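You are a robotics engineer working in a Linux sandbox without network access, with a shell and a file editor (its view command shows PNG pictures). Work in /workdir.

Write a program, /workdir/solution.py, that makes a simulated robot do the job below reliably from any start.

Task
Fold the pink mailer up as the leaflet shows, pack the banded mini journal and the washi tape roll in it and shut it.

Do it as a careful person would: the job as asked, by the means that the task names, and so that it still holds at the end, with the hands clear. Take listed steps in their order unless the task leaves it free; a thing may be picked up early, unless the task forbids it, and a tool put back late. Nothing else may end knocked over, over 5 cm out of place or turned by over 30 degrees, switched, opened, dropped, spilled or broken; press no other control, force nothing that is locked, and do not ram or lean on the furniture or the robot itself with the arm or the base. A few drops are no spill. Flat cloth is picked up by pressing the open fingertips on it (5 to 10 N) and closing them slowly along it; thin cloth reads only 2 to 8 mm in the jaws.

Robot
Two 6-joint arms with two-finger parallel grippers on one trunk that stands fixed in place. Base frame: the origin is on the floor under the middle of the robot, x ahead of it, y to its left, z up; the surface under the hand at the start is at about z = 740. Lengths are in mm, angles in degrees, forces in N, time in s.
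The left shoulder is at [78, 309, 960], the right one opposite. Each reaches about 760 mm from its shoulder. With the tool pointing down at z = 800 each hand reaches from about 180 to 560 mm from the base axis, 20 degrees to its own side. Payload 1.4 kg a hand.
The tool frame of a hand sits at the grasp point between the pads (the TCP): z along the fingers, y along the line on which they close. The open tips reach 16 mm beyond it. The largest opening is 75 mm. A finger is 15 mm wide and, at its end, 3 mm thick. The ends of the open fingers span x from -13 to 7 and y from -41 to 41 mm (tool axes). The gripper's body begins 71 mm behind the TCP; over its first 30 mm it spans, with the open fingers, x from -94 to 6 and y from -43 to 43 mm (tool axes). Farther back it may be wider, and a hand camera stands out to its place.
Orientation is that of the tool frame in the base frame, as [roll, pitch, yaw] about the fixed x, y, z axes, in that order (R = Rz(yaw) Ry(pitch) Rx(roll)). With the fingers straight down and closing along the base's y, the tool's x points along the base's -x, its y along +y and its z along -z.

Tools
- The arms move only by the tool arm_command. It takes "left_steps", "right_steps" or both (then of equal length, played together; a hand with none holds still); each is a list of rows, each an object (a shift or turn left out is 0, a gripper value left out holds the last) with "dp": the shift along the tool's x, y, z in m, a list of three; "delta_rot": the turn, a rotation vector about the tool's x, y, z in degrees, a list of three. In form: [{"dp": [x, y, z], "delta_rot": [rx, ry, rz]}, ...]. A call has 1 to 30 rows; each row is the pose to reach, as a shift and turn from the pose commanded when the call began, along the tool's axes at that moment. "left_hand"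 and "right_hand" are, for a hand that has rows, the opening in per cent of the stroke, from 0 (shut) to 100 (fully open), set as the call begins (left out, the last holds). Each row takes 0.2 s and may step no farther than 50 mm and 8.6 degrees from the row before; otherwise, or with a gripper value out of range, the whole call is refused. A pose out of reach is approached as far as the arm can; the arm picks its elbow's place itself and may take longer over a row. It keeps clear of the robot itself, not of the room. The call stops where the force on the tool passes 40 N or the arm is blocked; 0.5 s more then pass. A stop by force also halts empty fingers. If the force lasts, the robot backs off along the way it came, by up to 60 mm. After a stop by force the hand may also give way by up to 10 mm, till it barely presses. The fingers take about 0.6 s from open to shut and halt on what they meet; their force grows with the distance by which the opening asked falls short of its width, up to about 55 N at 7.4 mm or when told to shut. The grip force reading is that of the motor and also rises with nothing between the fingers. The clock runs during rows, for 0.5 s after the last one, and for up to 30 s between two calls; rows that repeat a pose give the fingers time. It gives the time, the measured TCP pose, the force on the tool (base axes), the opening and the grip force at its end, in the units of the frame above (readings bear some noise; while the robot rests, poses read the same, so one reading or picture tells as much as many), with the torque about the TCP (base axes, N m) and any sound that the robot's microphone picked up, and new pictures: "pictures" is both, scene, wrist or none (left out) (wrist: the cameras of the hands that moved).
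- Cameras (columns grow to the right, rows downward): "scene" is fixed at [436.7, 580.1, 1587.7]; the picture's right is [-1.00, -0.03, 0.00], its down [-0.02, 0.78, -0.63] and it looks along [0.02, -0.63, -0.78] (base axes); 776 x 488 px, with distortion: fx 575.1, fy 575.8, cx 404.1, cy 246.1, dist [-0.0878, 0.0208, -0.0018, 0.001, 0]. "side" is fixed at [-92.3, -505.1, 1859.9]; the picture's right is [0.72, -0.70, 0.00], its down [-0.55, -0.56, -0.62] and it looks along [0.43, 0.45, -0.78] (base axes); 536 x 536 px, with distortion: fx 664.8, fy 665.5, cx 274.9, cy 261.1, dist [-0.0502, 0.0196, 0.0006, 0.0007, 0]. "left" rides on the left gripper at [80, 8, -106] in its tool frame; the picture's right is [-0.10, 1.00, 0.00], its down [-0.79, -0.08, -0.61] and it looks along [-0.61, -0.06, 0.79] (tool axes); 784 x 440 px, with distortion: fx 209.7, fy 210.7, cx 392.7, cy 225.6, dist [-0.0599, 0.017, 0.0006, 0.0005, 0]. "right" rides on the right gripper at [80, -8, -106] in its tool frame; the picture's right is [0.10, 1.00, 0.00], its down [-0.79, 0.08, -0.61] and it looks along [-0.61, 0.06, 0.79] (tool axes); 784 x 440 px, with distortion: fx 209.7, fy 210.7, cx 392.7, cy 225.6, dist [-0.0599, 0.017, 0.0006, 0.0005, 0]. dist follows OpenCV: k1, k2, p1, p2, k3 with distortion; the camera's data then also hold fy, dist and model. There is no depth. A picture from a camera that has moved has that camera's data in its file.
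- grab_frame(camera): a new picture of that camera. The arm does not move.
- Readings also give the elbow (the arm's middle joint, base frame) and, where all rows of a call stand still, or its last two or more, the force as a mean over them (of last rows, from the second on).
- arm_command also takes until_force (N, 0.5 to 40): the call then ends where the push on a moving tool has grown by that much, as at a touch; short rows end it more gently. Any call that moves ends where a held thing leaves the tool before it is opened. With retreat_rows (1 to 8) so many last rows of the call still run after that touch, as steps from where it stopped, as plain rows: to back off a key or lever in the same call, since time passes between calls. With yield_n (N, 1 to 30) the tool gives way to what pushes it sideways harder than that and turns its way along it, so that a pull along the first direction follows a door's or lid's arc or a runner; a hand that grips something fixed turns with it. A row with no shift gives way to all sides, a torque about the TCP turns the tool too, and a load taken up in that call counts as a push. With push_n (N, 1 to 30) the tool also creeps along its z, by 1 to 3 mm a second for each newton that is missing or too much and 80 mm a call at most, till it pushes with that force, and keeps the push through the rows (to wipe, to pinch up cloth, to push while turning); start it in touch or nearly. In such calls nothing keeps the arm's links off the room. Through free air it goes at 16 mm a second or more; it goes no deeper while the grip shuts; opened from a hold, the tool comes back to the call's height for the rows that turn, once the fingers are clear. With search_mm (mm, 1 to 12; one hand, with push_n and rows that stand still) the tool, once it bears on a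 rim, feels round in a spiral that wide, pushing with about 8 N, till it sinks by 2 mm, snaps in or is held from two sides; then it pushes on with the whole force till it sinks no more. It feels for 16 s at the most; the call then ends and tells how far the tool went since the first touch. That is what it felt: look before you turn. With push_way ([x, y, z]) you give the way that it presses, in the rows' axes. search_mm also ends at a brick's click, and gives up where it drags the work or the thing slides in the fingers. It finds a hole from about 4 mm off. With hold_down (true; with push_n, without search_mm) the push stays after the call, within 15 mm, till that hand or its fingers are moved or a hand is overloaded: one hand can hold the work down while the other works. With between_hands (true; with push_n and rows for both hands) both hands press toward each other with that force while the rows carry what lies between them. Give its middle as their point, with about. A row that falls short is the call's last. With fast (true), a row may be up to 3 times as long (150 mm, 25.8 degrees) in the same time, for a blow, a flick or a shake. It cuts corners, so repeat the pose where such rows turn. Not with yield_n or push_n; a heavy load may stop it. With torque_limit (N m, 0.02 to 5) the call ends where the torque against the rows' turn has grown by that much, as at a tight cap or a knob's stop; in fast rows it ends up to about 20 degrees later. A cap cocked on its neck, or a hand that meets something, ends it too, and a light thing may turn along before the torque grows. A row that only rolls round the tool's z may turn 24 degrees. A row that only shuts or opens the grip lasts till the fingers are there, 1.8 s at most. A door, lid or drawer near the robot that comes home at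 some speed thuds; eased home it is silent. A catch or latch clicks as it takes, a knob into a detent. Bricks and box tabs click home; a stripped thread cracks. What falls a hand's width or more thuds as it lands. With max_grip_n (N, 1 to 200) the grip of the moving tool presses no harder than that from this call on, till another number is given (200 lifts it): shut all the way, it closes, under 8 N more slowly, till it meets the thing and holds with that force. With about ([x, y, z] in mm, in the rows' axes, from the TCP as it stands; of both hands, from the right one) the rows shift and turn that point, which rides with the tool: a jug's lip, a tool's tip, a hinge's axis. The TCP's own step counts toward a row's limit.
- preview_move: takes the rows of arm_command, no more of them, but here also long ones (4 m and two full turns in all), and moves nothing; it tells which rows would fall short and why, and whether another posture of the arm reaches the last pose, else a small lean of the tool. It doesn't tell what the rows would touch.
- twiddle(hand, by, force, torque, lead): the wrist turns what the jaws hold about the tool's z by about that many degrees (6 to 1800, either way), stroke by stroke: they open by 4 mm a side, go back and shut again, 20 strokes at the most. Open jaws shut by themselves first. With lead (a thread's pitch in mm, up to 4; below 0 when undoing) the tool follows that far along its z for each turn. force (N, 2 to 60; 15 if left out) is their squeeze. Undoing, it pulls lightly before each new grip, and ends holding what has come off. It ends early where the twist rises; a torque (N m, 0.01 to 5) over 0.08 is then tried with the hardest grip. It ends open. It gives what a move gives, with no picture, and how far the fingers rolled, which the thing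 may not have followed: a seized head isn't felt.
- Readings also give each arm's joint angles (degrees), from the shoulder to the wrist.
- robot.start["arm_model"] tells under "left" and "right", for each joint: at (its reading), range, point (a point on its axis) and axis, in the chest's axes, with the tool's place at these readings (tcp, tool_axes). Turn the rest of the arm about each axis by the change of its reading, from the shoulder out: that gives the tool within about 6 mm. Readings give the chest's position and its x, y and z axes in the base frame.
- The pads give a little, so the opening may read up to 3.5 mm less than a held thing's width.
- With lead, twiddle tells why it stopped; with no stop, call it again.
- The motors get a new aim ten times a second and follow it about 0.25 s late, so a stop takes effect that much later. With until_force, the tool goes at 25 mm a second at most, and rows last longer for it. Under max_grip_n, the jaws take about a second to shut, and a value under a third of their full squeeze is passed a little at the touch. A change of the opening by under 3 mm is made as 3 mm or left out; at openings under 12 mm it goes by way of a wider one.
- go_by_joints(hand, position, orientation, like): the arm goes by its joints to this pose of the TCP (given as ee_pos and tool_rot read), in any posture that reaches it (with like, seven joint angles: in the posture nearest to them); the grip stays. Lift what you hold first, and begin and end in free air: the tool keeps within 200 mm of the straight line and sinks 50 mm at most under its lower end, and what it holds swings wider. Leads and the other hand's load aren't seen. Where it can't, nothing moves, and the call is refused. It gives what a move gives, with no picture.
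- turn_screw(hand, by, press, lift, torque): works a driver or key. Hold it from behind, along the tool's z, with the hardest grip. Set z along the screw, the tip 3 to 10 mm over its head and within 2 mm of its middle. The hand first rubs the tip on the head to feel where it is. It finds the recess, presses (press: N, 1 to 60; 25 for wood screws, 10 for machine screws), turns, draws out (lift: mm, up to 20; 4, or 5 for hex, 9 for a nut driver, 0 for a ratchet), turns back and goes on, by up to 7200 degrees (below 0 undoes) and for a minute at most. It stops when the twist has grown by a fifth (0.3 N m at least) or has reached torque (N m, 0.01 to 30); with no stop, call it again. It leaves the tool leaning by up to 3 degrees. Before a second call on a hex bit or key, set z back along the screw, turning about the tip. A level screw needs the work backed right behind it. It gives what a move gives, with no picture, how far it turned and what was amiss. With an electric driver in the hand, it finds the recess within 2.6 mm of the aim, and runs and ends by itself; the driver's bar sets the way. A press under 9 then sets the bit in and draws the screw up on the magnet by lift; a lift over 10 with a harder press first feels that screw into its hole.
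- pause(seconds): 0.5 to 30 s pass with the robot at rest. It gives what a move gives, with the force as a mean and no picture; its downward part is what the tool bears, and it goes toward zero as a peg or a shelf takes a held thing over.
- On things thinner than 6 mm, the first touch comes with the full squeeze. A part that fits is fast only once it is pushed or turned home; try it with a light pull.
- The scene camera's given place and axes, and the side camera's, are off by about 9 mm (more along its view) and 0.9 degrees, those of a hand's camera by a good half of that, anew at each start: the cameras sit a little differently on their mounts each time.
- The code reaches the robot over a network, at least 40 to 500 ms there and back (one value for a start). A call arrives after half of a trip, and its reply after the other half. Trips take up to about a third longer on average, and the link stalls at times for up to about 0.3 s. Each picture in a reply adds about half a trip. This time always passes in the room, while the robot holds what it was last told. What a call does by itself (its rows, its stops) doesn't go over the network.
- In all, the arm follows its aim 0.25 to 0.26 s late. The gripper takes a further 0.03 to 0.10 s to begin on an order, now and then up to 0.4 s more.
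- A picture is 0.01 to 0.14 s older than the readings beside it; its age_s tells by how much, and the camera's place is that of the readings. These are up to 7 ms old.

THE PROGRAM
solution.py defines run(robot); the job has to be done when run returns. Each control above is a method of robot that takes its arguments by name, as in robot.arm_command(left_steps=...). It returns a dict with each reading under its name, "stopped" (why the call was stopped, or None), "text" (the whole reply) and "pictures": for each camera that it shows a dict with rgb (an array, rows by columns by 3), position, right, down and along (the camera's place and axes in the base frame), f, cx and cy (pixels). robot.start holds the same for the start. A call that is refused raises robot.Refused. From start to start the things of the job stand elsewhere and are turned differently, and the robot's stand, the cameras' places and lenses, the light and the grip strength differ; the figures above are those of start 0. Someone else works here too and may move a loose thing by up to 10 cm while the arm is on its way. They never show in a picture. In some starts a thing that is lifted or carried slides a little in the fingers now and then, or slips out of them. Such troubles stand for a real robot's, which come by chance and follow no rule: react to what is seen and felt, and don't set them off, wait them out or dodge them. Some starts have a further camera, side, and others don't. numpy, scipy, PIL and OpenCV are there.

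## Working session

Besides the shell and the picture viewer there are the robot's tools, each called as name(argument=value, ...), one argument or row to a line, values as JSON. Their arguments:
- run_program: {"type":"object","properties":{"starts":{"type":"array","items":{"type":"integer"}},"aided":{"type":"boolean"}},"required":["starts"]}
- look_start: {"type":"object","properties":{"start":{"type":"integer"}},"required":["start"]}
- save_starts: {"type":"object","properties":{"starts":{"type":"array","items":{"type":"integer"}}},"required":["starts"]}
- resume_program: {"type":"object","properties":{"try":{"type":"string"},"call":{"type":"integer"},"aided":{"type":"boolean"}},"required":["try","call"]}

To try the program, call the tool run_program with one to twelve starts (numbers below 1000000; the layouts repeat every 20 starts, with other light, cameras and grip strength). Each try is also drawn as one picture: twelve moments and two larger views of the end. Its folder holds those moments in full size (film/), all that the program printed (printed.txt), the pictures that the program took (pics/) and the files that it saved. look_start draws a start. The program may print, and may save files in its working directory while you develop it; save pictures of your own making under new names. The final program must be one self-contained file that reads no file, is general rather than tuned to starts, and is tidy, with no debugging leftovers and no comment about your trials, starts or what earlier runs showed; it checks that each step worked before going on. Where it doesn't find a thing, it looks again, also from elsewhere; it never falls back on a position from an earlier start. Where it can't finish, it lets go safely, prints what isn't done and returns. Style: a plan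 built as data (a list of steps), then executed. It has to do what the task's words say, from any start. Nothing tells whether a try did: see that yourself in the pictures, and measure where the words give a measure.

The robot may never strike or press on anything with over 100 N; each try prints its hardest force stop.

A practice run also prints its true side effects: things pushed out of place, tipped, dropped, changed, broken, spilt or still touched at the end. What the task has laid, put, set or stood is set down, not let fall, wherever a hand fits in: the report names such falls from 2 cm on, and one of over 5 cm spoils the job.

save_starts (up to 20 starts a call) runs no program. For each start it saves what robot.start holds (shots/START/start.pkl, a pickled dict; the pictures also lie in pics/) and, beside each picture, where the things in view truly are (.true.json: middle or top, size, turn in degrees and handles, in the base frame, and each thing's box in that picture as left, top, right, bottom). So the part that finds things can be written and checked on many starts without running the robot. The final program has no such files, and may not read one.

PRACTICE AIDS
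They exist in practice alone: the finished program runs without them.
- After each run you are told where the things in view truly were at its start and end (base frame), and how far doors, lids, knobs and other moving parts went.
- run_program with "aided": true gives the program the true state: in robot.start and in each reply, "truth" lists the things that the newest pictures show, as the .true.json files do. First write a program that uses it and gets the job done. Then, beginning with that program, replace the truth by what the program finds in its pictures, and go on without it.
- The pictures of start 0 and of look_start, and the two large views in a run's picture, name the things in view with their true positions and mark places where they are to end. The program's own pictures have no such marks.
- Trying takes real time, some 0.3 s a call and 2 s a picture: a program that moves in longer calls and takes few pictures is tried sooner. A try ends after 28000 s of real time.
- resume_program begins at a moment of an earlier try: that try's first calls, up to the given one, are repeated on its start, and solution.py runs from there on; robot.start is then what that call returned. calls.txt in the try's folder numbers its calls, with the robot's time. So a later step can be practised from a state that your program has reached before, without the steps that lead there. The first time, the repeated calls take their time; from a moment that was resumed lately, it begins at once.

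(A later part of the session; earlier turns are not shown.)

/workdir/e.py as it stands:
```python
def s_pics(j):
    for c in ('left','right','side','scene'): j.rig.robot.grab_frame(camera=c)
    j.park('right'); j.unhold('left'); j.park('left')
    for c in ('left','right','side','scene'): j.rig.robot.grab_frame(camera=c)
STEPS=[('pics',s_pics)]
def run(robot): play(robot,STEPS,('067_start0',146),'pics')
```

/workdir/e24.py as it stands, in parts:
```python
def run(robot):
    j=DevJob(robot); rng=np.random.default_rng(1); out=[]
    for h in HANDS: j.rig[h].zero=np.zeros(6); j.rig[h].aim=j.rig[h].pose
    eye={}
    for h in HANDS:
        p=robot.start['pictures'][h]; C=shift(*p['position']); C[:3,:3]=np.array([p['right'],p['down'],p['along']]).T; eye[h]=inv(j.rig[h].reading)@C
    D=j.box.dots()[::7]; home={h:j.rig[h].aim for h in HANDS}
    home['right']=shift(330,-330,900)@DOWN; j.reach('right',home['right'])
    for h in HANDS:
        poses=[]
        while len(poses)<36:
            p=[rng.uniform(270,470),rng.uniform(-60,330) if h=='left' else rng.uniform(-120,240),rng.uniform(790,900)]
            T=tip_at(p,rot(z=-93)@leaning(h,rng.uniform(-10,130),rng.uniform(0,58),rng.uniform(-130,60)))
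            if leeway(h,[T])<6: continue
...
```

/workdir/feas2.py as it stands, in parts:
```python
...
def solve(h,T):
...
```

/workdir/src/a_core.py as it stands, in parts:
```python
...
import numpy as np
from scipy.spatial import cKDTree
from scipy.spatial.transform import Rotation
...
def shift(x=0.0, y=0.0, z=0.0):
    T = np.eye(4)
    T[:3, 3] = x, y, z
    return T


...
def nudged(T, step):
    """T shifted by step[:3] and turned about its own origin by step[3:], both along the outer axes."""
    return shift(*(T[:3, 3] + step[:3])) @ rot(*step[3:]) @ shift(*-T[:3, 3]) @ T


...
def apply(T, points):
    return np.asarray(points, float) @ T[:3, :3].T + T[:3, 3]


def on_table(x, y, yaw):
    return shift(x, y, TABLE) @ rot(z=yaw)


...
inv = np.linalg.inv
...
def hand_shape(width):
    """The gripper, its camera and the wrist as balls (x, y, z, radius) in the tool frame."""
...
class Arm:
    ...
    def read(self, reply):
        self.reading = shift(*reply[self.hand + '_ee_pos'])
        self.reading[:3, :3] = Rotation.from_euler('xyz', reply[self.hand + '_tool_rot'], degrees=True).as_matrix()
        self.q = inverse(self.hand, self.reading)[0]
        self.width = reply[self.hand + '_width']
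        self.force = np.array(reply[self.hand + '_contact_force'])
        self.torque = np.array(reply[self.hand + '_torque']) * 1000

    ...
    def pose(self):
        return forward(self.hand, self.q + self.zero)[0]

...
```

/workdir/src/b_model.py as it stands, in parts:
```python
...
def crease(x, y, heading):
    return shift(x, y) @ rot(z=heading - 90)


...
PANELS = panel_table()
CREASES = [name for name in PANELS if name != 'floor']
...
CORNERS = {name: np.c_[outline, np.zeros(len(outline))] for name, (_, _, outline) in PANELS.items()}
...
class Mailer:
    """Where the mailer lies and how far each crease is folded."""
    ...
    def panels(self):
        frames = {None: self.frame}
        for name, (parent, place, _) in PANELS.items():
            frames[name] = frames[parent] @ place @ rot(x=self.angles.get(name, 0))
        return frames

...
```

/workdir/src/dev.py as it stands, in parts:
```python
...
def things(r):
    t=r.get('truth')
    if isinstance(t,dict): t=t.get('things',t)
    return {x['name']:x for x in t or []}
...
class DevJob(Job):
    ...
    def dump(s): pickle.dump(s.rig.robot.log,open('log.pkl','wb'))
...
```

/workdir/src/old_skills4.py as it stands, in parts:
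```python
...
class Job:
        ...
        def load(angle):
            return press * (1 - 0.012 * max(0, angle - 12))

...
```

```bash
cd /workdir
cat > src/c_vision.py <<'E'


# ---------------------------------------------------------------- seeing the mailer

NAMES = list(PANELS)
FACE = 1.5
GRID = np.array([100, 60])


def panel_masks():
    masks = np.zeros((len(NAMES), 170, 201), np.uint8)
    for mask, name in zip(masks, NAMES):
        cv2.fillPoly(mask, [np.round((CORNERS[name][:, :2] + GRID) * 16).astype(np.int32)], 1, shift=4)
    return masks > 0


def rim_samples(step=5.0):
    """Points along each panel's outline: panel, place, outward direction, and the crease that lies there or -1."""
    flat, rows = Mailer(np.eye(4)).panels(), []
    for k, name in enumerate(NAMES):
        outline = CORNERS[name][:, :2]
        sense = np.sign(cv2.contourArea(outline.astype(np.float32), True))
        kin = [(other, other) for other in CREASES if PANELS[other][0] == name] + [(PANELS[name][0], name)] * (k > 0)
        for a, b in zip(outline, np.roll(outline, -1, 0)):
            length = np.linalg.norm(b - a)
            out = sense * np.array([b[1] - a[1], a[0] - b[0], 0]) / length
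            for share in (np.arange(int(length / step) - 1) + 1) / max(1, int(length / step)):
                point, fold = np.r_[a + (b - a) * share, 0], -1
                for other, owner in kin:
                    beyond = apply(inv(flat[other]) @ flat[name], point + 0.5 * out)[:2]
                    if cv2.pointPolygonTest(CORNERS[other][:, :2].astype(np.float32), tuple(map(float, beyond)), False) > 0:
                        fold = NAMES.index(owner)
                rows.append((k, point, out, fold))
    return [np.array(column) for column in zip(*rows)]


def lineage():
    """[panel, crease] is True where the panel turns with that crease."""
    table = np.eye(len(NAMES), dtype=bool)
    for k, name in enumerate(NAMES[1:], 1):
        table[k] |= table[NAMES.index(PANELS[name][0])]
    return table[:, 1:]


MASKS, CARRIED = panel_masks(), lineage()
RIM_PANEL, RIM_POINT, RIM_OUT, RIM_FOLD = rim_samples()


def unit(v):
    return v / np.linalg.norm(v, axis=-1, keepdims=True)


def given_pose(picture):
    T = shift(*picture['position'])
    T[:3, :3] = Rotation.from_matrix(np.array([picture[axis] for axis in ('right', 'down', 'along')]).T).as_matrix()
    return T


class View:
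    """A picture, where it was taken from and how surely (a covariance), and the balls of the robot that hide things."""

    def __init__(self, picture, pose, doubt, balls):
        self.picture, self.pose, self.doubt, self.balls = picture, pose, doubt, balls
        logs = cv2.GaussianBlur(np.log(picture['rgb'].astype(np.float32) + 8), (0, 0), 0.7)
        self.tones = np.dstack([logs @ np.float32([0.6, -1, 0.4]), logs.mean(2)])
        self.size = np.array(logs.shape[1::-1])

    def project(self, points):
        local = (points - self.pose[:3, 3]) @ self.pose[:3, :3]
        x, y = np.moveaxis(local[..., :2] / np.maximum(local[..., 2:], 1), -1, 0)
        (k1, k2, p1, p2, k3), r, p = self.picture['dist'], np.minimum(x * x + y * y, 7), self.picture
        grow = 1 + r * (k1 + r * (k2 + r * k3))
        return np.stack([p['f'] * (x * grow + 2 * p1 * x * y + p2 * (r + 2 * x * x)) + p['cx'],
                         p['fy'] * (y * grow + p1 * (r + 2 * y * y) + 2 * p2 * x * y) + p['cy']], -1)

    def sample(self, pixels):
        flat = pixels.reshape(len(pixels), -1, 2).astype(np.float32)
        return cv2.remap(self.tones, flat, None, cv2.INTER_LINEAR, borderMode=cv2.BORDER_REPLICATE).reshape(pixels.shape)

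    def shows(self, points):
        """Which points lie in the picture and are not behind the robot."""
        pixels, rays, middles = self.project(points), points - self.pose[:3, 3], self.balls[:, :3] - self.pose[:3, 3]
        along = unit(rays) @ middles.T
        near = np.sum(middles ** 2, 1) - along ** 2 < self.balls[:, 3] ** 2
        blocked = near & (along > 0) & (along < np.linalg.norm(rays, axis=1)[:, None] + 15)
        return (pixels > 5).all(1) & (pixels < self.size - 6).all(1) & (rays @ self.pose[:3, 2] > 25) & ~blocked.any(1)

    def cast(self, frames, points):
        """How far before each point [panel, point] the line of sight meets a panel; -inf where it doesn't."""
        origin = np.einsum('kji,kj->ki', frames[:, :3, :3], self.pose[:3, 3] - frames[:, :3, 3])[:, None]
        rays = points - self.pose[:3, 3]
        local = rays @ frames[:, :3, :3]
        share = (FACE * np.sign(origin[..., 2]) - origin[..., 2]) / (local[..., 2] + 1e-9)
        cell = np.clip(origin[..., :2] + local[..., :2] * share[..., None] + GRID + 0.5, 0, [200, 169]).astype(int)
        met = MASKS[np.arange(len(frames))[:, None], cell[..., 1], cell[..., 0]] & (share > 0)
        return np.where(met, (1 - share) * np.linalg.norm(rays, axis=1), -np.inf)

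    def edges(self, box):
        """The edges that the mailer should show: rim samples, their places, pixels and normals, and which are its outline."""
        frames = frames_of(box)
        R, origin = frames[RIM_PANEL, :3, :3], frames[RIM_PANEL, :3, 3]
        side = np.sign(np.sum((self.pose[:3, 3] - origin) * R[..., 2], 1))
        bend = np.array([0] + [box.angles[name] for name in CREASES] + [0])[RIM_FOLD] * side
        local = RIM_POINT - RIM_OUT * FACE * np.tan(np.radians(np.clip(bend, 0, 130) / 2))[:, None]
        points = origin + np.einsum('nij,nj->ni', R, local) + R[..., 2] * (FACE * side)[:, None]
        sight = points - self.pose[:3, 3]
        facing = -side * np.sum(unit(sight) * R[..., 2], 1)
        index = np.flatnonzero((facing > 0.15) & ((RIM_FOLD < 0) | (np.abs(bend) > 25)))
        index = index[self.shows(points[index])]
        points, sight, R = points[index], sight[index], R[index]
        out = np.einsum('nij,nj->ni', R, RIM_OUT[index])
        along = np.cross(out, R[..., 2])
        across = unit(np.cross(along, sight))
        across *= np.sign(np.sum(across * out, 1))[:, None] * np.linalg.norm(sight, axis=1)[:, None] / self.picture['f']
        inside, outside = (self.cast(frames, points + across * k) for k in (-2, 3))
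        own = RIM_PANEL[index], np.arange(len(index))
        hidden = inside.max(0) > inside[own] + 0.5
        outside[own] = -np.inf
        behind = outside.argmax(0)
        backed = np.isfinite(outside.max(0))
        level = np.abs(np.sum(frames[behind, :3, 2] * R[..., 2], 1)) > 0.93
        covered = (outside.max(0) > 4) & (RIM_FOLD[index] < 0)
        keep = ~hidden & ~covered & ~(backed & level & (outside.max(0) > -12))
        pixels = self.project(points)
        normals = unit(self.project(points + along) - pixels) @ [[0, 1], [-1, 0]]
        normals *= np.sign(np.sum(normals * (self.project(points + across) - pixels), 1))[:, None]
        return index[keep], points[keep], pixels[keep], normals[keep], ~backed[keep]

    def match(self, pixels, normals, outline, reach):
        """Search across each edge for the picture's own: how far out it lies, and how clear it is."""
        if not len(pixels):
            return np.zeros(0), np.zeros(0)
        steps = np.arange(-reach - 2.5, reach + 2.6, 0.5)
        line = pixels[:, None] + steps[:, None] * normals[:, None]
        aside = (normals @ [[0, 1.5], [-1.5, 0]])[:, None]
        tones = sum(self.sample(line + k * aside) for k in (-1, 0, 1)) / 3
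        fall, offsets = tones[:, 2:-8] - tones[:, 8:-2], steps[5:-5]
        pink = np.clip((tones[:, :-10, 0] - self.plain) / 0.12, 0, 1)
        clear = np.where(outline[:, None], fall[..., 0] / 0.2, np.abs(fall[..., 1]) / 0.3 + fall[..., 0] / 0.3) * pink
        rows, best = np.arange(len(pixels)), np.argmax(np.tanh(clear) * (1 - 0.5 * (offsets / reach) ** 2), 1)
        for _ in range(3):
            best = np.clip(best + np.argmax([clear[rows, np.clip(best + k, 0, len(offsets) - 1)] for k in (-1, 0, 1)], 0) - 1, 1, len(offsets) - 2)
        a, b, c = (clear[rows, best + k] for k in (-1, 0, 1))
        peak = offsets[best] + np.clip(0.25 * (a - c) / np.minimum(a - 2 * b + c, -1e-6), -0.5, 0.5)
        return peak, np.clip((b - 0.25) / 0.4, 0, 1)

    @property
    def plain(self):
        """The pinkness of what is not pink."""
        return np.median(self.tones[::8, ::8, 0][self.tones[::8, ::8, 1] > 4.3]) + 0.06


def frames_of(box):
    frames = box.panels()
    return np.array([frames[name] for name in NAMES])


def fit(box, views, doubt, reaches=(16, 8, 4, 3)):
    """Move the mailer, its creases and the cameras onto the edges in the pictures.
    doubt is how far the mailer's six freedoms and its creases may be off. Gives the mailer and the covariance."""
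    count = len(doubt)
    prior = inv(block_diag(np.diag(np.square(doubt)), *[view.doubt for view in views]))
    x, given, starts = np.zeros(len(prior)), box, [view.pose for view in views]
    for reach in reaches:
        seen = []
        for view in views:
            index, points, pixels, normals, outline = view.edges(box)
            offsets, clear = view.match(pixels, normals, outline, reach)
            frames = frames_of(box)[RIM_PANEL[index]]
            local = np.einsum('nji,nj->ni', frames[:, :3, :3], points - frames[:, :3, 3])
            seen.append((RIM_PANEL[index], local, pixels + offsets[:, None] * normals, normals, clear * np.where(outline, 1, 0.35)))
        for scale in np.array([0.6, 0.35, 0.2]) * reach + 0.3:
            frames, A, b = frames_of(box), prior.copy(), -prior @ x
            for k, (view, (panel, local, found, normals, weight)) in enumerate(zip(views, seen)):
                points = np.einsum('nij,nj->ni', frames[panel, :3, :3], local) + frames[panel, :3, 3]
                pixels = view.project(points)
                miss = np.sum((found - pixels) * normals, 1)
                pull = np.sum((view.project(points + 0.1 * np.eye(3)[:, None]) - pixels) * normals, 2).T * 10
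                J = np.zeros((len(miss), len(x)))
                J[:, :6] = np.c_[pull, np.radians(np.cross(points - box.frame[:3, 3], pull))]
                levers = np.cross(points[:, None] - frames[1:, :3, 3], pull[:, None])
                J[:, 6:count] = np.radians(np.sum(levers * frames[1:, :3, 0], 2)) * CARRIED[panel]
                J[:, count + 6 * k:][:, :6] = -np.c_[pull, np.radians(np.cross(points - view.pose[:3, 3], pull))]
                weight = weight / (1 + (miss / scale) ** 2) ** 2 / max(2.0, reach / 2) ** 2
                A += J.T @ (J * weight[:, None])
                b += J.T @ (weight * miss)
            x = x + np.linalg.solve(A, b)
            box = Mailer(nudged(given.frame, x[:6]), {name: given.angles[name] + d for name, d in zip(CREASES, x[6:])})
            for view, start, step in zip(views, starts, x[count:].reshape(-1, 6)):
                view.pose = nudged(start, step)
    return box, inv(A)
E
sed -i 's/^from scipy.spatial import cKDTree/from scipy.linalg import block_diag\nfrom scipy.optimize import least_squares\nfrom scipy.spatial import cKDTree/' src/a_core.py
cat > vlib.py <<'E'
import pickle,json,glob,time,sys
for _f in ('a_core','b_model','c_vision'): exec(open('/workdir/src/%s.py'%_f).read())
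np.set_printoptions(precision=2, suppress=True, linewidth=200)
def draw(view,box,scale=2,reach=4):
    im=cv2.resize(view.picture['rgb'][...,::-1].copy(),None,fx=scale,fy=scale,interpolation=cv2.INTER_CUBIC)
    i,P,uv,n,o=view.edges(box); off,cl=view.match(uv,n,o,reach)
    for p,a,b,c in zip(uv,o,off,cl):
        good=c>0.3 and abs(b)<1.5
        cv2.circle(im,tuple(np.round((p+.5)*scale-.5).astype(int).tolist()),2 if scale>1 else 1,((0,200,0) if a else (255,160,0)) if good else ((0,0,255) if a else (0,220,255)),-1)
    return im,uv
def crop(im,uv,scale=2,m=25):
    lo=np.maximum(uv.min(0)-m,0)*scale; hi=(uv.max(0)+m)*scale; return im[int(lo[1]):int(hi[1]),int(lo[0]):int(hi[0])]
def sheet(ims,path,W=1560):
    rows=[[]]
    for im in ims:
        if sum(i.shape[1] for i in rows[-1])+im.shape[1]>W and rows[-1]: rows.append([])
        rows[-1].append(im)
    out=[]
    for r in rows:
        H=max(i.shape[0] for i in r); x=np.hstack([np.pad(i,((0,H-i.shape[0]),(0,4),(0,0))) for i in r])[:,:W]; out.append(np.pad(x,((0,4),(0,W-x.shape[1]),(0,0))))
    cv2.imwrite(path,np.vstack(out))
def own_balls(T,w,m=7):
    b=hand_shape(w); b=b[b[:,0]<10]; b[:,:3]=apply(T,b[:,:3]); b[:,3]+=m; return b
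E
cat > c1.py <<'E'
from vlib import *
for s in (0,13):
    t,D=pickle.load(open('runs/070_start%d/cal.pkl'%s,'rb')); box=Mailer(on_table(*t['centre'][:2],t['yaw'])@shift(z=0.45)); out=[]; ims=[]; t0=time.time(); res=[]
    for k,d in enumerate(D):
        C=given_pose(d['pic']); v=View(d['pic'],C,np.diag([10.]*3+[3.]*3)**2,own_balls(d['reading'],d['width'],12))
        _,cov=fit(box,[v],np.full(23,1e-3),(30,20,10,5,3,3))
        i,P,uv,n,o=v.edges(box); off,cl=v.match(uv,n,o,3); ok=cl>0.3
        mm=np.linalg.norm(P-v.pose[:3,3],axis=1)/v.picture['f']*((P-v.pose[:3,3])@v.pose[:3,2]/np.linalg.norm(P-v.pose[:3,3],axis=1))
        res+=list(zip(i[ok],(off*mm)[ok]))
        e={a:b for a,b in d.items() if a!='pic'}; e.update(given=C,true=v.pose,cov=cov[-6:,-6:],n=len(i),good=int((ok&(abs(off)<1)).sum())); out.append(e)
        if k in (3,60) and s==0: ims.append(crop(*draw(v,box)))
    print(s,(time.time()-t0)/len(D),'good share',np.sort([e['good']/e['n'] for e in out])[[0,1,2,5,10,48]],'sd',np.median([np.sqrt(np.diag(e['cov'])) for e in out],0))
    pickle.dump((out,res),open('cal%d.pkl'%s,'wb'))
    if ims: sheet(ims,'v/a.png')
E
python3 c1.py
```

```text
Traceback (most recent call last):
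  File "/workdir/c1.py", line 6, in <module>
    _,cov=fit(box,[v],np.full(23,1e-3),(30,20,10,5,3,3))
          ~~~^^^^^^^^^^^^^^^^^^^^^^^^^^^^^^^^^^^^^^^^^^^
  File "<string>", line 182, in fit
ValueError: could not broadcast input array from shape (167,16) into shape (167,17)
```

View /workdir/v/a.png

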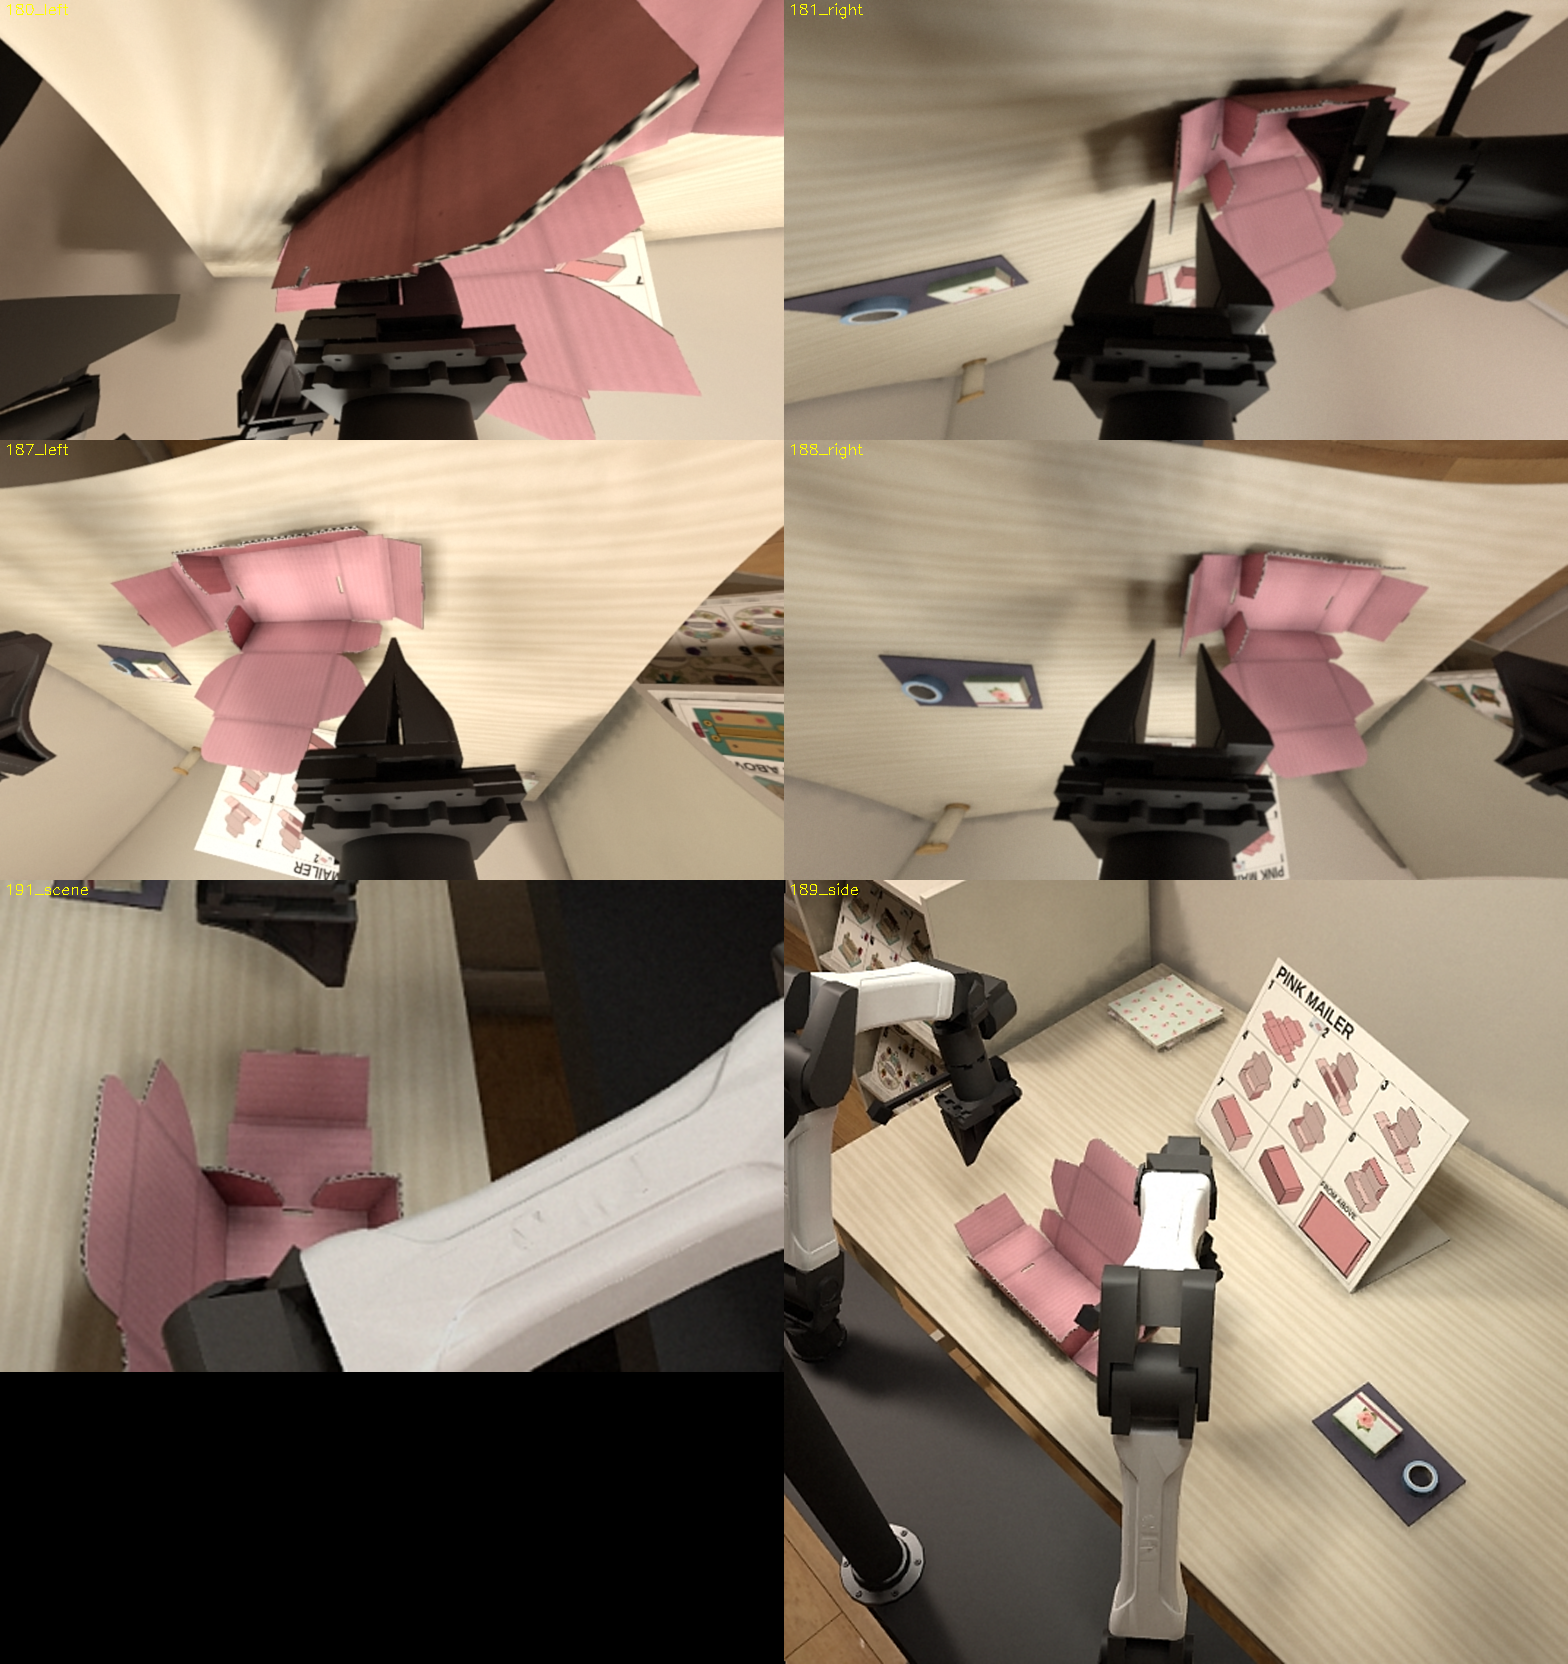

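```bash
cd /workdir; sed -i 's/np.full(23,/np.full(22,/' c1.py; python3 c1.py
```

```text
0 0.0411819318930308 good share [0.76 0.79 0.79 0.85 0.91 0.97] sd [1.18 1.41 1.36 0.26 0.25 0.18]
13 0.040437849859396614 good share [0.84 0.85 0.85 0.88 0.91 0.97] sd [1.08 1.14 1.09 0.25 0.25 0.16]
```

```bash
cd /workdir; ls; wc -l src/*; cat mk.sh go.sh; cat src/a_core.py
```

```text
D2.pkl
a2.py
a2b.py
a3.py
box.py
c1.py
cal0.pkl
cal13.pkl
common.py
e.py
e1.py
e10.py
e11.py
e12.py
e13.py
e14.py
e15.py
e16.py
e17.py
e18.py
e19.py
e2.py
e20.py
e21.py
e22.py
e23.py
e24.py
e3.py
e4.py
e5.py
e6.py
e7.py
e8.py
e9.py
explib.py
feas.py
feas2.py
g1.py
geo.py
go.sh
guardS.pkl
kin.py
lay.py
lib0.py
mk.sh
mont.py
opt.py
pics
prof.py
rect.py
runs
s1.py
s10.py
s11.py
s12.py
s13.py
s14.py
s15.py
s16.py
s17.py
s18.py
s19.py
s2.py
s20.py
s21.py
s22.py
s3.py
s4.py
s5.py
s6.py
s7.py
s8.py
s9.py
scan.py
shots
solution.py
src
start0
t1.py
t2.py
t3.py
t4.py
v
vis0.py
vlib.py
xl.py
  320 src/a_core.py
  119 src/b_model.py
  191 src/c_vision.py
  236 src/d_skills.py
   71 src/dev.py
   19 src/old_nick.py
   44 src/old_pry.py
  212 src/old_skills4.py
 1212 total
#!/bin/sh
cd /workdir; cat src/a_core.py src/b_model.py src/d_skills.py src/dev.py $1 > solution.py; python3 -c "import solution"
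#!/bin/sh
# go.sh eN.py TRY CALL first [last]
cd /workdir; cat $1 > e.py
if [ "$2" = "-" ]; then st=None; else st="('$2',$3)"; fi
echo "def run(robot): play(robot,STEPS,$st,'$4'${5:+,'$5'})" >> e.py; ./mk.sh e.py
import cv2
import numpy as np
from scipy.linalg import block_diag
from scipy.optimize import least_squares
from scipy.spatial import cKDTree
from scipy.spatial.transform import Rotation

TABLE = 740.0
HANDS = ('left', 'right')
SIDE = {'left': -1, 'right': 1}


class Trouble(Exception):
    """A step did not go as it should."""


# ---------------------------------------------------------------- frames

def rot(x=0.0, y=0.0, z=0.0):
    """Rigid motion that turns by a rotation vector in degrees."""
    T = np.eye(4)
    T[:3, :3] = cv2.Rodrigues(np.radians([x, y, z]))[0]
    return T


def shift(x=0.0, y=0.0, z=0.0):
    T = np.eye(4)
    T[:3, 3] = x, y, z
    return T


def turn_of(T):
    return np.degrees(Rotation.from_matrix(T[..., :3, :3]).as_rotvec())


def nudged(T, step):
    """T shifted by step[:3] and turned about its own origin by step[3:], both along the outer axes."""
    return shift(*(T[:3, 3] + step[:3])) @ rot(*step[3:]) @ shift(*-T[:3, 3]) @ T


def gap(A, B):
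    """The step that nudges A onto B."""
    return np.r_[B[:3, 3] - A[:3, 3], turn_of(B[:3, :3] @ A[:3, :3].T)]


def apply(T, points):
    return np.asarray(points, float) @ T[:3, :3].T + T[:3, 3]


def on_table(x, y, yaw):
    return shift(x, y, TABLE) @ rot(z=yaw)


def place_of(T):
    return np.array([T[0, 3], T[1, 3], np.degrees(np.arctan2(T[1, 0], T[0, 0]))])


def sin(degrees):
    return np.sin(np.radians(degrees))


def cos(degrees):
    return np.cos(np.radians(degrees))


inv = np.linalg.inv


# ---------------------------------------------------------------- the arms

DOWN = np.diag([-1.0, 1, -1, 1])
JOINT_LOW = np.array([-148, -88, 2, -88, 2, -118.0])
JOINT_HIGH = np.array([173, 118, 175, 88, 178, 118.0])
JOINT_REST = np.array([0, 0, 90, 90, 90, 0.0])
STIFFNESS = np.array([80, 80, 80, 10, 10, 10.0]) * 1000
PIVOTS = np.array([[60, 0, 919.1], [80, 0, 960], [80, 0, 1224], [325, 0, 1284], [325, 0, 1210], [325, 0, 1210]])
TCP_AT_REST = np.array([281, 0, 1043.7])
WRIST = np.array([-44, 0, -166.3])
TIP = np.array([7.0, 0, 16])
BEAM = np.array([[-100, -400, 805], [160, 400, 890]])
STROKE = 75.0


def forward(hand, q):
    """Tool pose at joint angles q, with each joint's pivot and axis."""
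    s = -SIDE[hand]
    axes = np.array([[0, 0, -s], [0, 1, 0], [0, 1, 0], [0, 1, 0], [s, 0, 0], [0, 0, s]], float)
    T, pivots, turned = np.eye(4), [], []
    for pivot, axis, angle in zip(PIVOTS + [0, 300 * s, 0], axes, q - JOINT_REST):
        pivots.append(apply(T, pivot))
        turned.append(T[:3, :3] @ axis)
        T = T @ shift(*pivot) @ rot(*axis * angle) @ shift(*-pivot)
    return T @ shift(*TCP_AT_REST + [0, 300 * s, 0]) @ DOWN, np.array(pivots), np.array(turned)


def inverse(hand, T):
    """Joint angles for tool poses T, and the reach that the arm has to spare there."""
    s = -SIDE[hand]
    R = T[..., :3, :3]
    wrist = T[..., :3, 3] + R @ WRIST - [60, 300 * s, 960]
    swing = np.arctan2(wrist[..., 1], wrist[..., 0])
    c, n = np.cos(swing)[..., None], np.sin(swing)[..., None]
    Q = R @ DOWN[:3, :3]
    out, across = c * Q[..., 0, :] + n * Q[..., 1, :], c * Q[..., 1, :] - n * Q[..., 0, :]
    pitch = np.arctan2(out[..., 2], Q[..., 2, 2])
    x = np.hypot(wrist[..., 0], wrist[..., 1]) - 20 + 74 * np.sin(pitch)
    z = wrist[..., 2] + 74 * np.cos(pitch)
    upper, fore, span = 264, np.hypot(245, 60), np.hypot(x, z)
    bend = np.arccos(np.clip((span ** 2 - upper ** 2 - fore ** 2) / (2 * upper * fore), -1, 1))
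    shoulder = np.arctan2(x, z) - np.arctan2(fore * np.sin(bend), upper + fore * np.cos(bend))
    elbow = bend + np.arctan2(60, 245)
    q = [-s * swing, shoulder, elbow, pitch - shoulder - elbow + np.pi,
         np.pi / 2 - s * np.arcsin(np.clip(across[..., 2], -1, 1)), s * np.arctan2(across[..., 0], across[..., 1])]
    return np.degrees(np.stack(q, -1)), upper + fore - span


def hand_shape(width):
    """The gripper, its camera and the wrist as balls (x, y, z, radius) in the tool frame."""
    balls = []
    for z, back, thick in ((14, -2, 3), (7, -11, 4), (0, -20, 5), (-11, -35, 8), (-22, -50, 12), (-33, -98, 15), (-48, -98, 20)):
        r = thick / 2
        for x in np.linspace(back + r, 7 - r, 2 + int((7 - back) / 12)):
            balls += [(x, s * (width / 2 + r), z - r + 2, r) for s in (-1, 1)]
    balls += [(x, y, -86, 16) for x in np.linspace(-80, -8, 4) for y in np.linspace(-29, 29, 4)]
    balls += [(x, 0, -120, 8) for x in (5, 20, 35, 50, 65)]
    return np.array(balls + [(86, 0, -118, 19), (-44, 0, -125, 34), (-44, 0, -166, 42)])


def arm_shape(hand, q, width):
    T, pivots, axes = forward(hand, q)
    balls = hand_shape(width)
    balls[:, :3] = apply(T, balls[:, :3])
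    motor = [np.r_[pivots[4] + axes[4] * -SIDE[hand] * k, 36] for k in (35, 65)]
    forearm = [np.r_[pivots[3] + (pivots[2] - pivots[3]) * k, 40] for k in np.linspace(0, 1, 6)]
    return np.vstack([balls, motor, forearm])


def off_beam(points):
    return np.linalg.norm(np.maximum(0, np.maximum(BEAM[0] - points, points - BEAM[1])), axis=-1)


def leeway(hand, poses):
    """How easily an arm takes all these poses, in degrees or the like; below zero it can't."""
    poses = np.asarray(poses)
    q, spare = inverse(hand, poses)
    balls = hand_shape(40)[-25:]
    points = np.einsum('...ij,kj->...ki', poses[..., :3, :3], balls[:, :3]) + poses[..., None, :3, 3]
    return min((q - JOINT_LOW).min(), (JOINT_HIGH - q).min(), spare.min() / 2, (off_beam(points) - balls[:, 3]).min() / 3)


class Arm:
    """What is known of one arm: its calibration, its last command and its last readings."""

    def __init__(self, hand, reply):
        self.hand = hand
        self.zero = np.zeros(6)
        self.eye = np.eye(4)
        self.lag = np.zeros(6)
        self.read(reply)
        self.forget()
        self.command[:3, :3] = DOWN[:3, :3]

    def read(self, reply):
        self.reading = shift(*reply[self.hand + '_ee_pos'])
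        self.reading[:3, :3] = Rotation.from_euler('xyz', reply[self.hand + '_tool_rot'], degrees=True).as_matrix()
        self.q = inverse(self.hand, self.reading)[0]
        self.width = reply[self.hand + '_width']
        self.force = np.array(reply[self.hand + '_contact_force'])
        self.torque = np.array(reply[self.hand + '_torque']) * 1000

    def forget(self):
        """Take the place where the arm stands as its command."""
        self.command, self.aim, self.push = self.reading.copy(), self.pose, np.zeros(6)

    @property
    def pose(self):
        return forward(self.hand, self.q + self.zero)[0]

    def order(self, aim, push):
        """The command under which the soft joints hold the tool at aim while it exerts the wrench push."""
        q = inverse(self.hand, aim)[0]
        _, pivots, axes = forward(self.hand, q)
        torques = np.sum(axes * (np.cross(aim[:3, 3] - pivots, push[:3]) + push[3:]), 1)
        q = q + np.degrees(torques / STIFFNESS) - self.zero + self.lag
        return forward(self.hand, np.clip(q, JOINT_LOW, JOINT_HIGH))[0]


def pushing(T, force, at=TIP):
    """A waypoint where the tool exerts force (base axes) at its point at."""
    force = np.asarray(force, float)
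    return T, np.r_[force, np.cross(T[:3, :3] @ at, force)]


class Rig:
    """Moves the two arms in true base coordinates."""

    def __init__(self, robot):
        self.robot = robot
        self.reply = robot.start
        self.arms = {hand: Arm(hand, robot.start) for hand in HANDS}

    def __getitem__(self, hand):
        return self.arms[hand]

    def take(self, reply):
        self.reply = reply
        for arm in self.arms.values():
            arm.read(reply)

    def wait(self, seconds):
        self.take(self.robot.pause(seconds=seconds))

    def rows(self, paths, speed, spin):
        """Cut the paths, which have equally many waypoints, into rows (command, aim, push) that keep time."""
        rows = {hand: [(self[hand].command, self[hand].aim, self[hand].push)] for hand in paths}
        for points in zip(*paths.values()):
            legs, count = {}, 1
            for hand, point in zip(paths, points):
                command, aim, push = rows[hand][-1]
                goal, wrench = point if isinstance(point, tuple) else (point, np.zeros(6))
                step, pace = gap(aim, goal), gap(command, self[hand].order(goal, wrench))
                count = max(np.linalg.norm(step[:3]) / (0.2 * speed), np.linalg.norm(step[3:]) / (0.2 * spin),
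                            np.linalg.norm(pace[:3]) / min(40, 8 + 0.2 * speed), np.linalg.norm(pace[3:]) / 7, count)
                legs[hand] = aim, step, push, wrench, gap(self[hand].order(aim, push), command)
            for k in np.linspace(0, 1, int(np.ceil(count)) + 1)[1:]:
                for hand, (aim, step, push, wrench, slack) in legs.items():
                    T, w = nudged(aim, step * k), push + (wrench - push) * k
                    rows[hand].append((nudged(self[hand].order(T, w), slack * (1 - k)), T, w))
        return {hand: part[1:] for hand, part in rows.items()}

    def move(self, paths, speed=100, spin=30, dwell=0, width=None, **options):
        """Follow waypoints {hand: [pose or pushing(...)]} in straight lines; True if nothing stopped the arms."""
        longest = max(map(len, paths.values()))
        rows = self.rows({hand: path + path[-1:] * (longest - len(path)) for hand, path in paths.items()}, speed, spin)
        count = max(map(len, rows.values()))
        for hand, part in rows.items():
            rows[hand] = part + part[-1:] * dwell
            if width is not None:
                options[hand + '_hand'] = float(np.clip(width / STROKE * 100, 0, 100))
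        for first in range(0, count + dwell, 30):
            for hand, part in rows.items():
                steps = [inv(self[hand].command) @ row[0] for row in part[first:first + 30]]
                options[hand + '_steps'] = [{'dp': (D[:3, 3] / 1000).tolist(), 'delta_rot': turn_of(D).tolist()} for D in steps]
            self.take(self.robot.arm_command(**options))
            for hand, part in rows.items():
                self[hand].command, self[hand].aim, self[hand].push = part[first:first + 30][-1]
            if self.reply['stopped'] or 'out of reach' in self.reply['text']:
                for hand in (HANDS if self.reply['stopped'] else rows):
                    self[hand].forget()
                return False
        return True

    def learn_lag(self, hand, gain=0.8):
        arm = self[hand]
        miss = inverse(hand, arm.aim)[0] - arm.zero - arm.q
        arm.lag = np.clip(arm.lag + gain * miss, -5, 5)
        return np.linalg.norm(apply(arm.pose, TIP) - apply(arm.aim, TIP))

    def settle(self, hand, within=1.5):
        """In free air, bring the fingertips to where they are aimed."""
        for _ in range(3):
            if self.learn_lag(hand) < within:
                break
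            self.move({hand: [self[hand].aim]})

    def clearance(self, hand, path, things):
        """The least room that the arm has at each of the joint angles in path."""
        other = self['left' if hand == 'right' else 'right']
        far = arm_shape(other.hand, other.q + other.zero, other.width)
        tree, room = cKDTree(things), []
        for q in path:
            balls = arm_shape(hand, q, self[hand].width)
            at, radius = balls[:, :3], balls[:, 3]
            between = np.linalg.norm(at[:, None] - far[:, :3], axis=2) - far[:, 3] - 15
            nearest = np.min([tree.query(at)[0], at[:, 2] - TABLE - 12, off_beam(at), between.min(1)], 0)
            room.append((nearest - radius).min())
        return np.array(room)

    def route(self, hand, goal, things):
        """Joint angles along a way to goal that keeps clear of things, the beam and the other arm."""
        start = self[hand].aim
        ends = [inverse(hand, T)[0] for T in (start, goal)]
        wanted = min(15, self.clearance(hand, ends, things).min() - 1)
        out = -SIDE[hand]
        detours = [(0, 0, 0), (0, 0, 35), (0, 50 * out, 35), (0, 0, 80), (0, 90 * out, 60), (30, 0, 140), (-50, 60 * out, 120),
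                   (20, 140 * out, 120), (0, 60 * out, 220)]
        choices = sorted(((a, b) for a in detours for b in detours), key=lambda c: np.abs(c).sum())
        best = None
        for a, b in choices:
            vias = [shift(*a) @ start, shift(*b) @ goal]
            if any(leeway(hand, [T]) < 0 for T, d in zip(vias, (a, b)) if any(d)):
                continue
            knots = [ends[0]] + [inverse(hand, T)[0] for T in vias] + [ends[1]]
            path = [q for p, r in zip(knots, knots[1:]) for q in np.linspace(p, r, 1 + int(np.ceil(np.abs(r - p).max() / 4)))[1:]]
            path = path or ends[1:]
            room = self.clearance(hand, path, things).min()
            if best is None or room > best[0]:
                best = room, path
            if room >= wanted:
                break
        best[0] < 10 and print('  route room %.0f wanted %.0f' % (best[0], wanted))  #dev
        return best[1]

    def travel(self, goals, things, width=None):
        """Take the hands through free air to the poses {hand: pose}."""
        paths = {}
        for hand, goal in goals.items():
            if leeway(hand, [goal]) < -4:
                raise Trouble('the %s hand cannot reach its place' % hand)
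            path = [forward(hand, q)[0] for q in self.route(hand, goal, things)]
            paths[hand], last = [], self[hand].aim
            for T, following in zip(path, path[1:] + [None]):
                step = None if following is None else gap(last, following)
                if step is None or np.linalg.norm(step[:3]) > 38 or np.linalg.norm(step[3:]) > 7:
                    paths[hand].append(T)
                    last = T
        if not self.move(paths, speed=200, spin=36, width=width):
            raise Trouble('an arm was stopped on its way')
        for hand in goals:
            self.learn_lag(hand)
```

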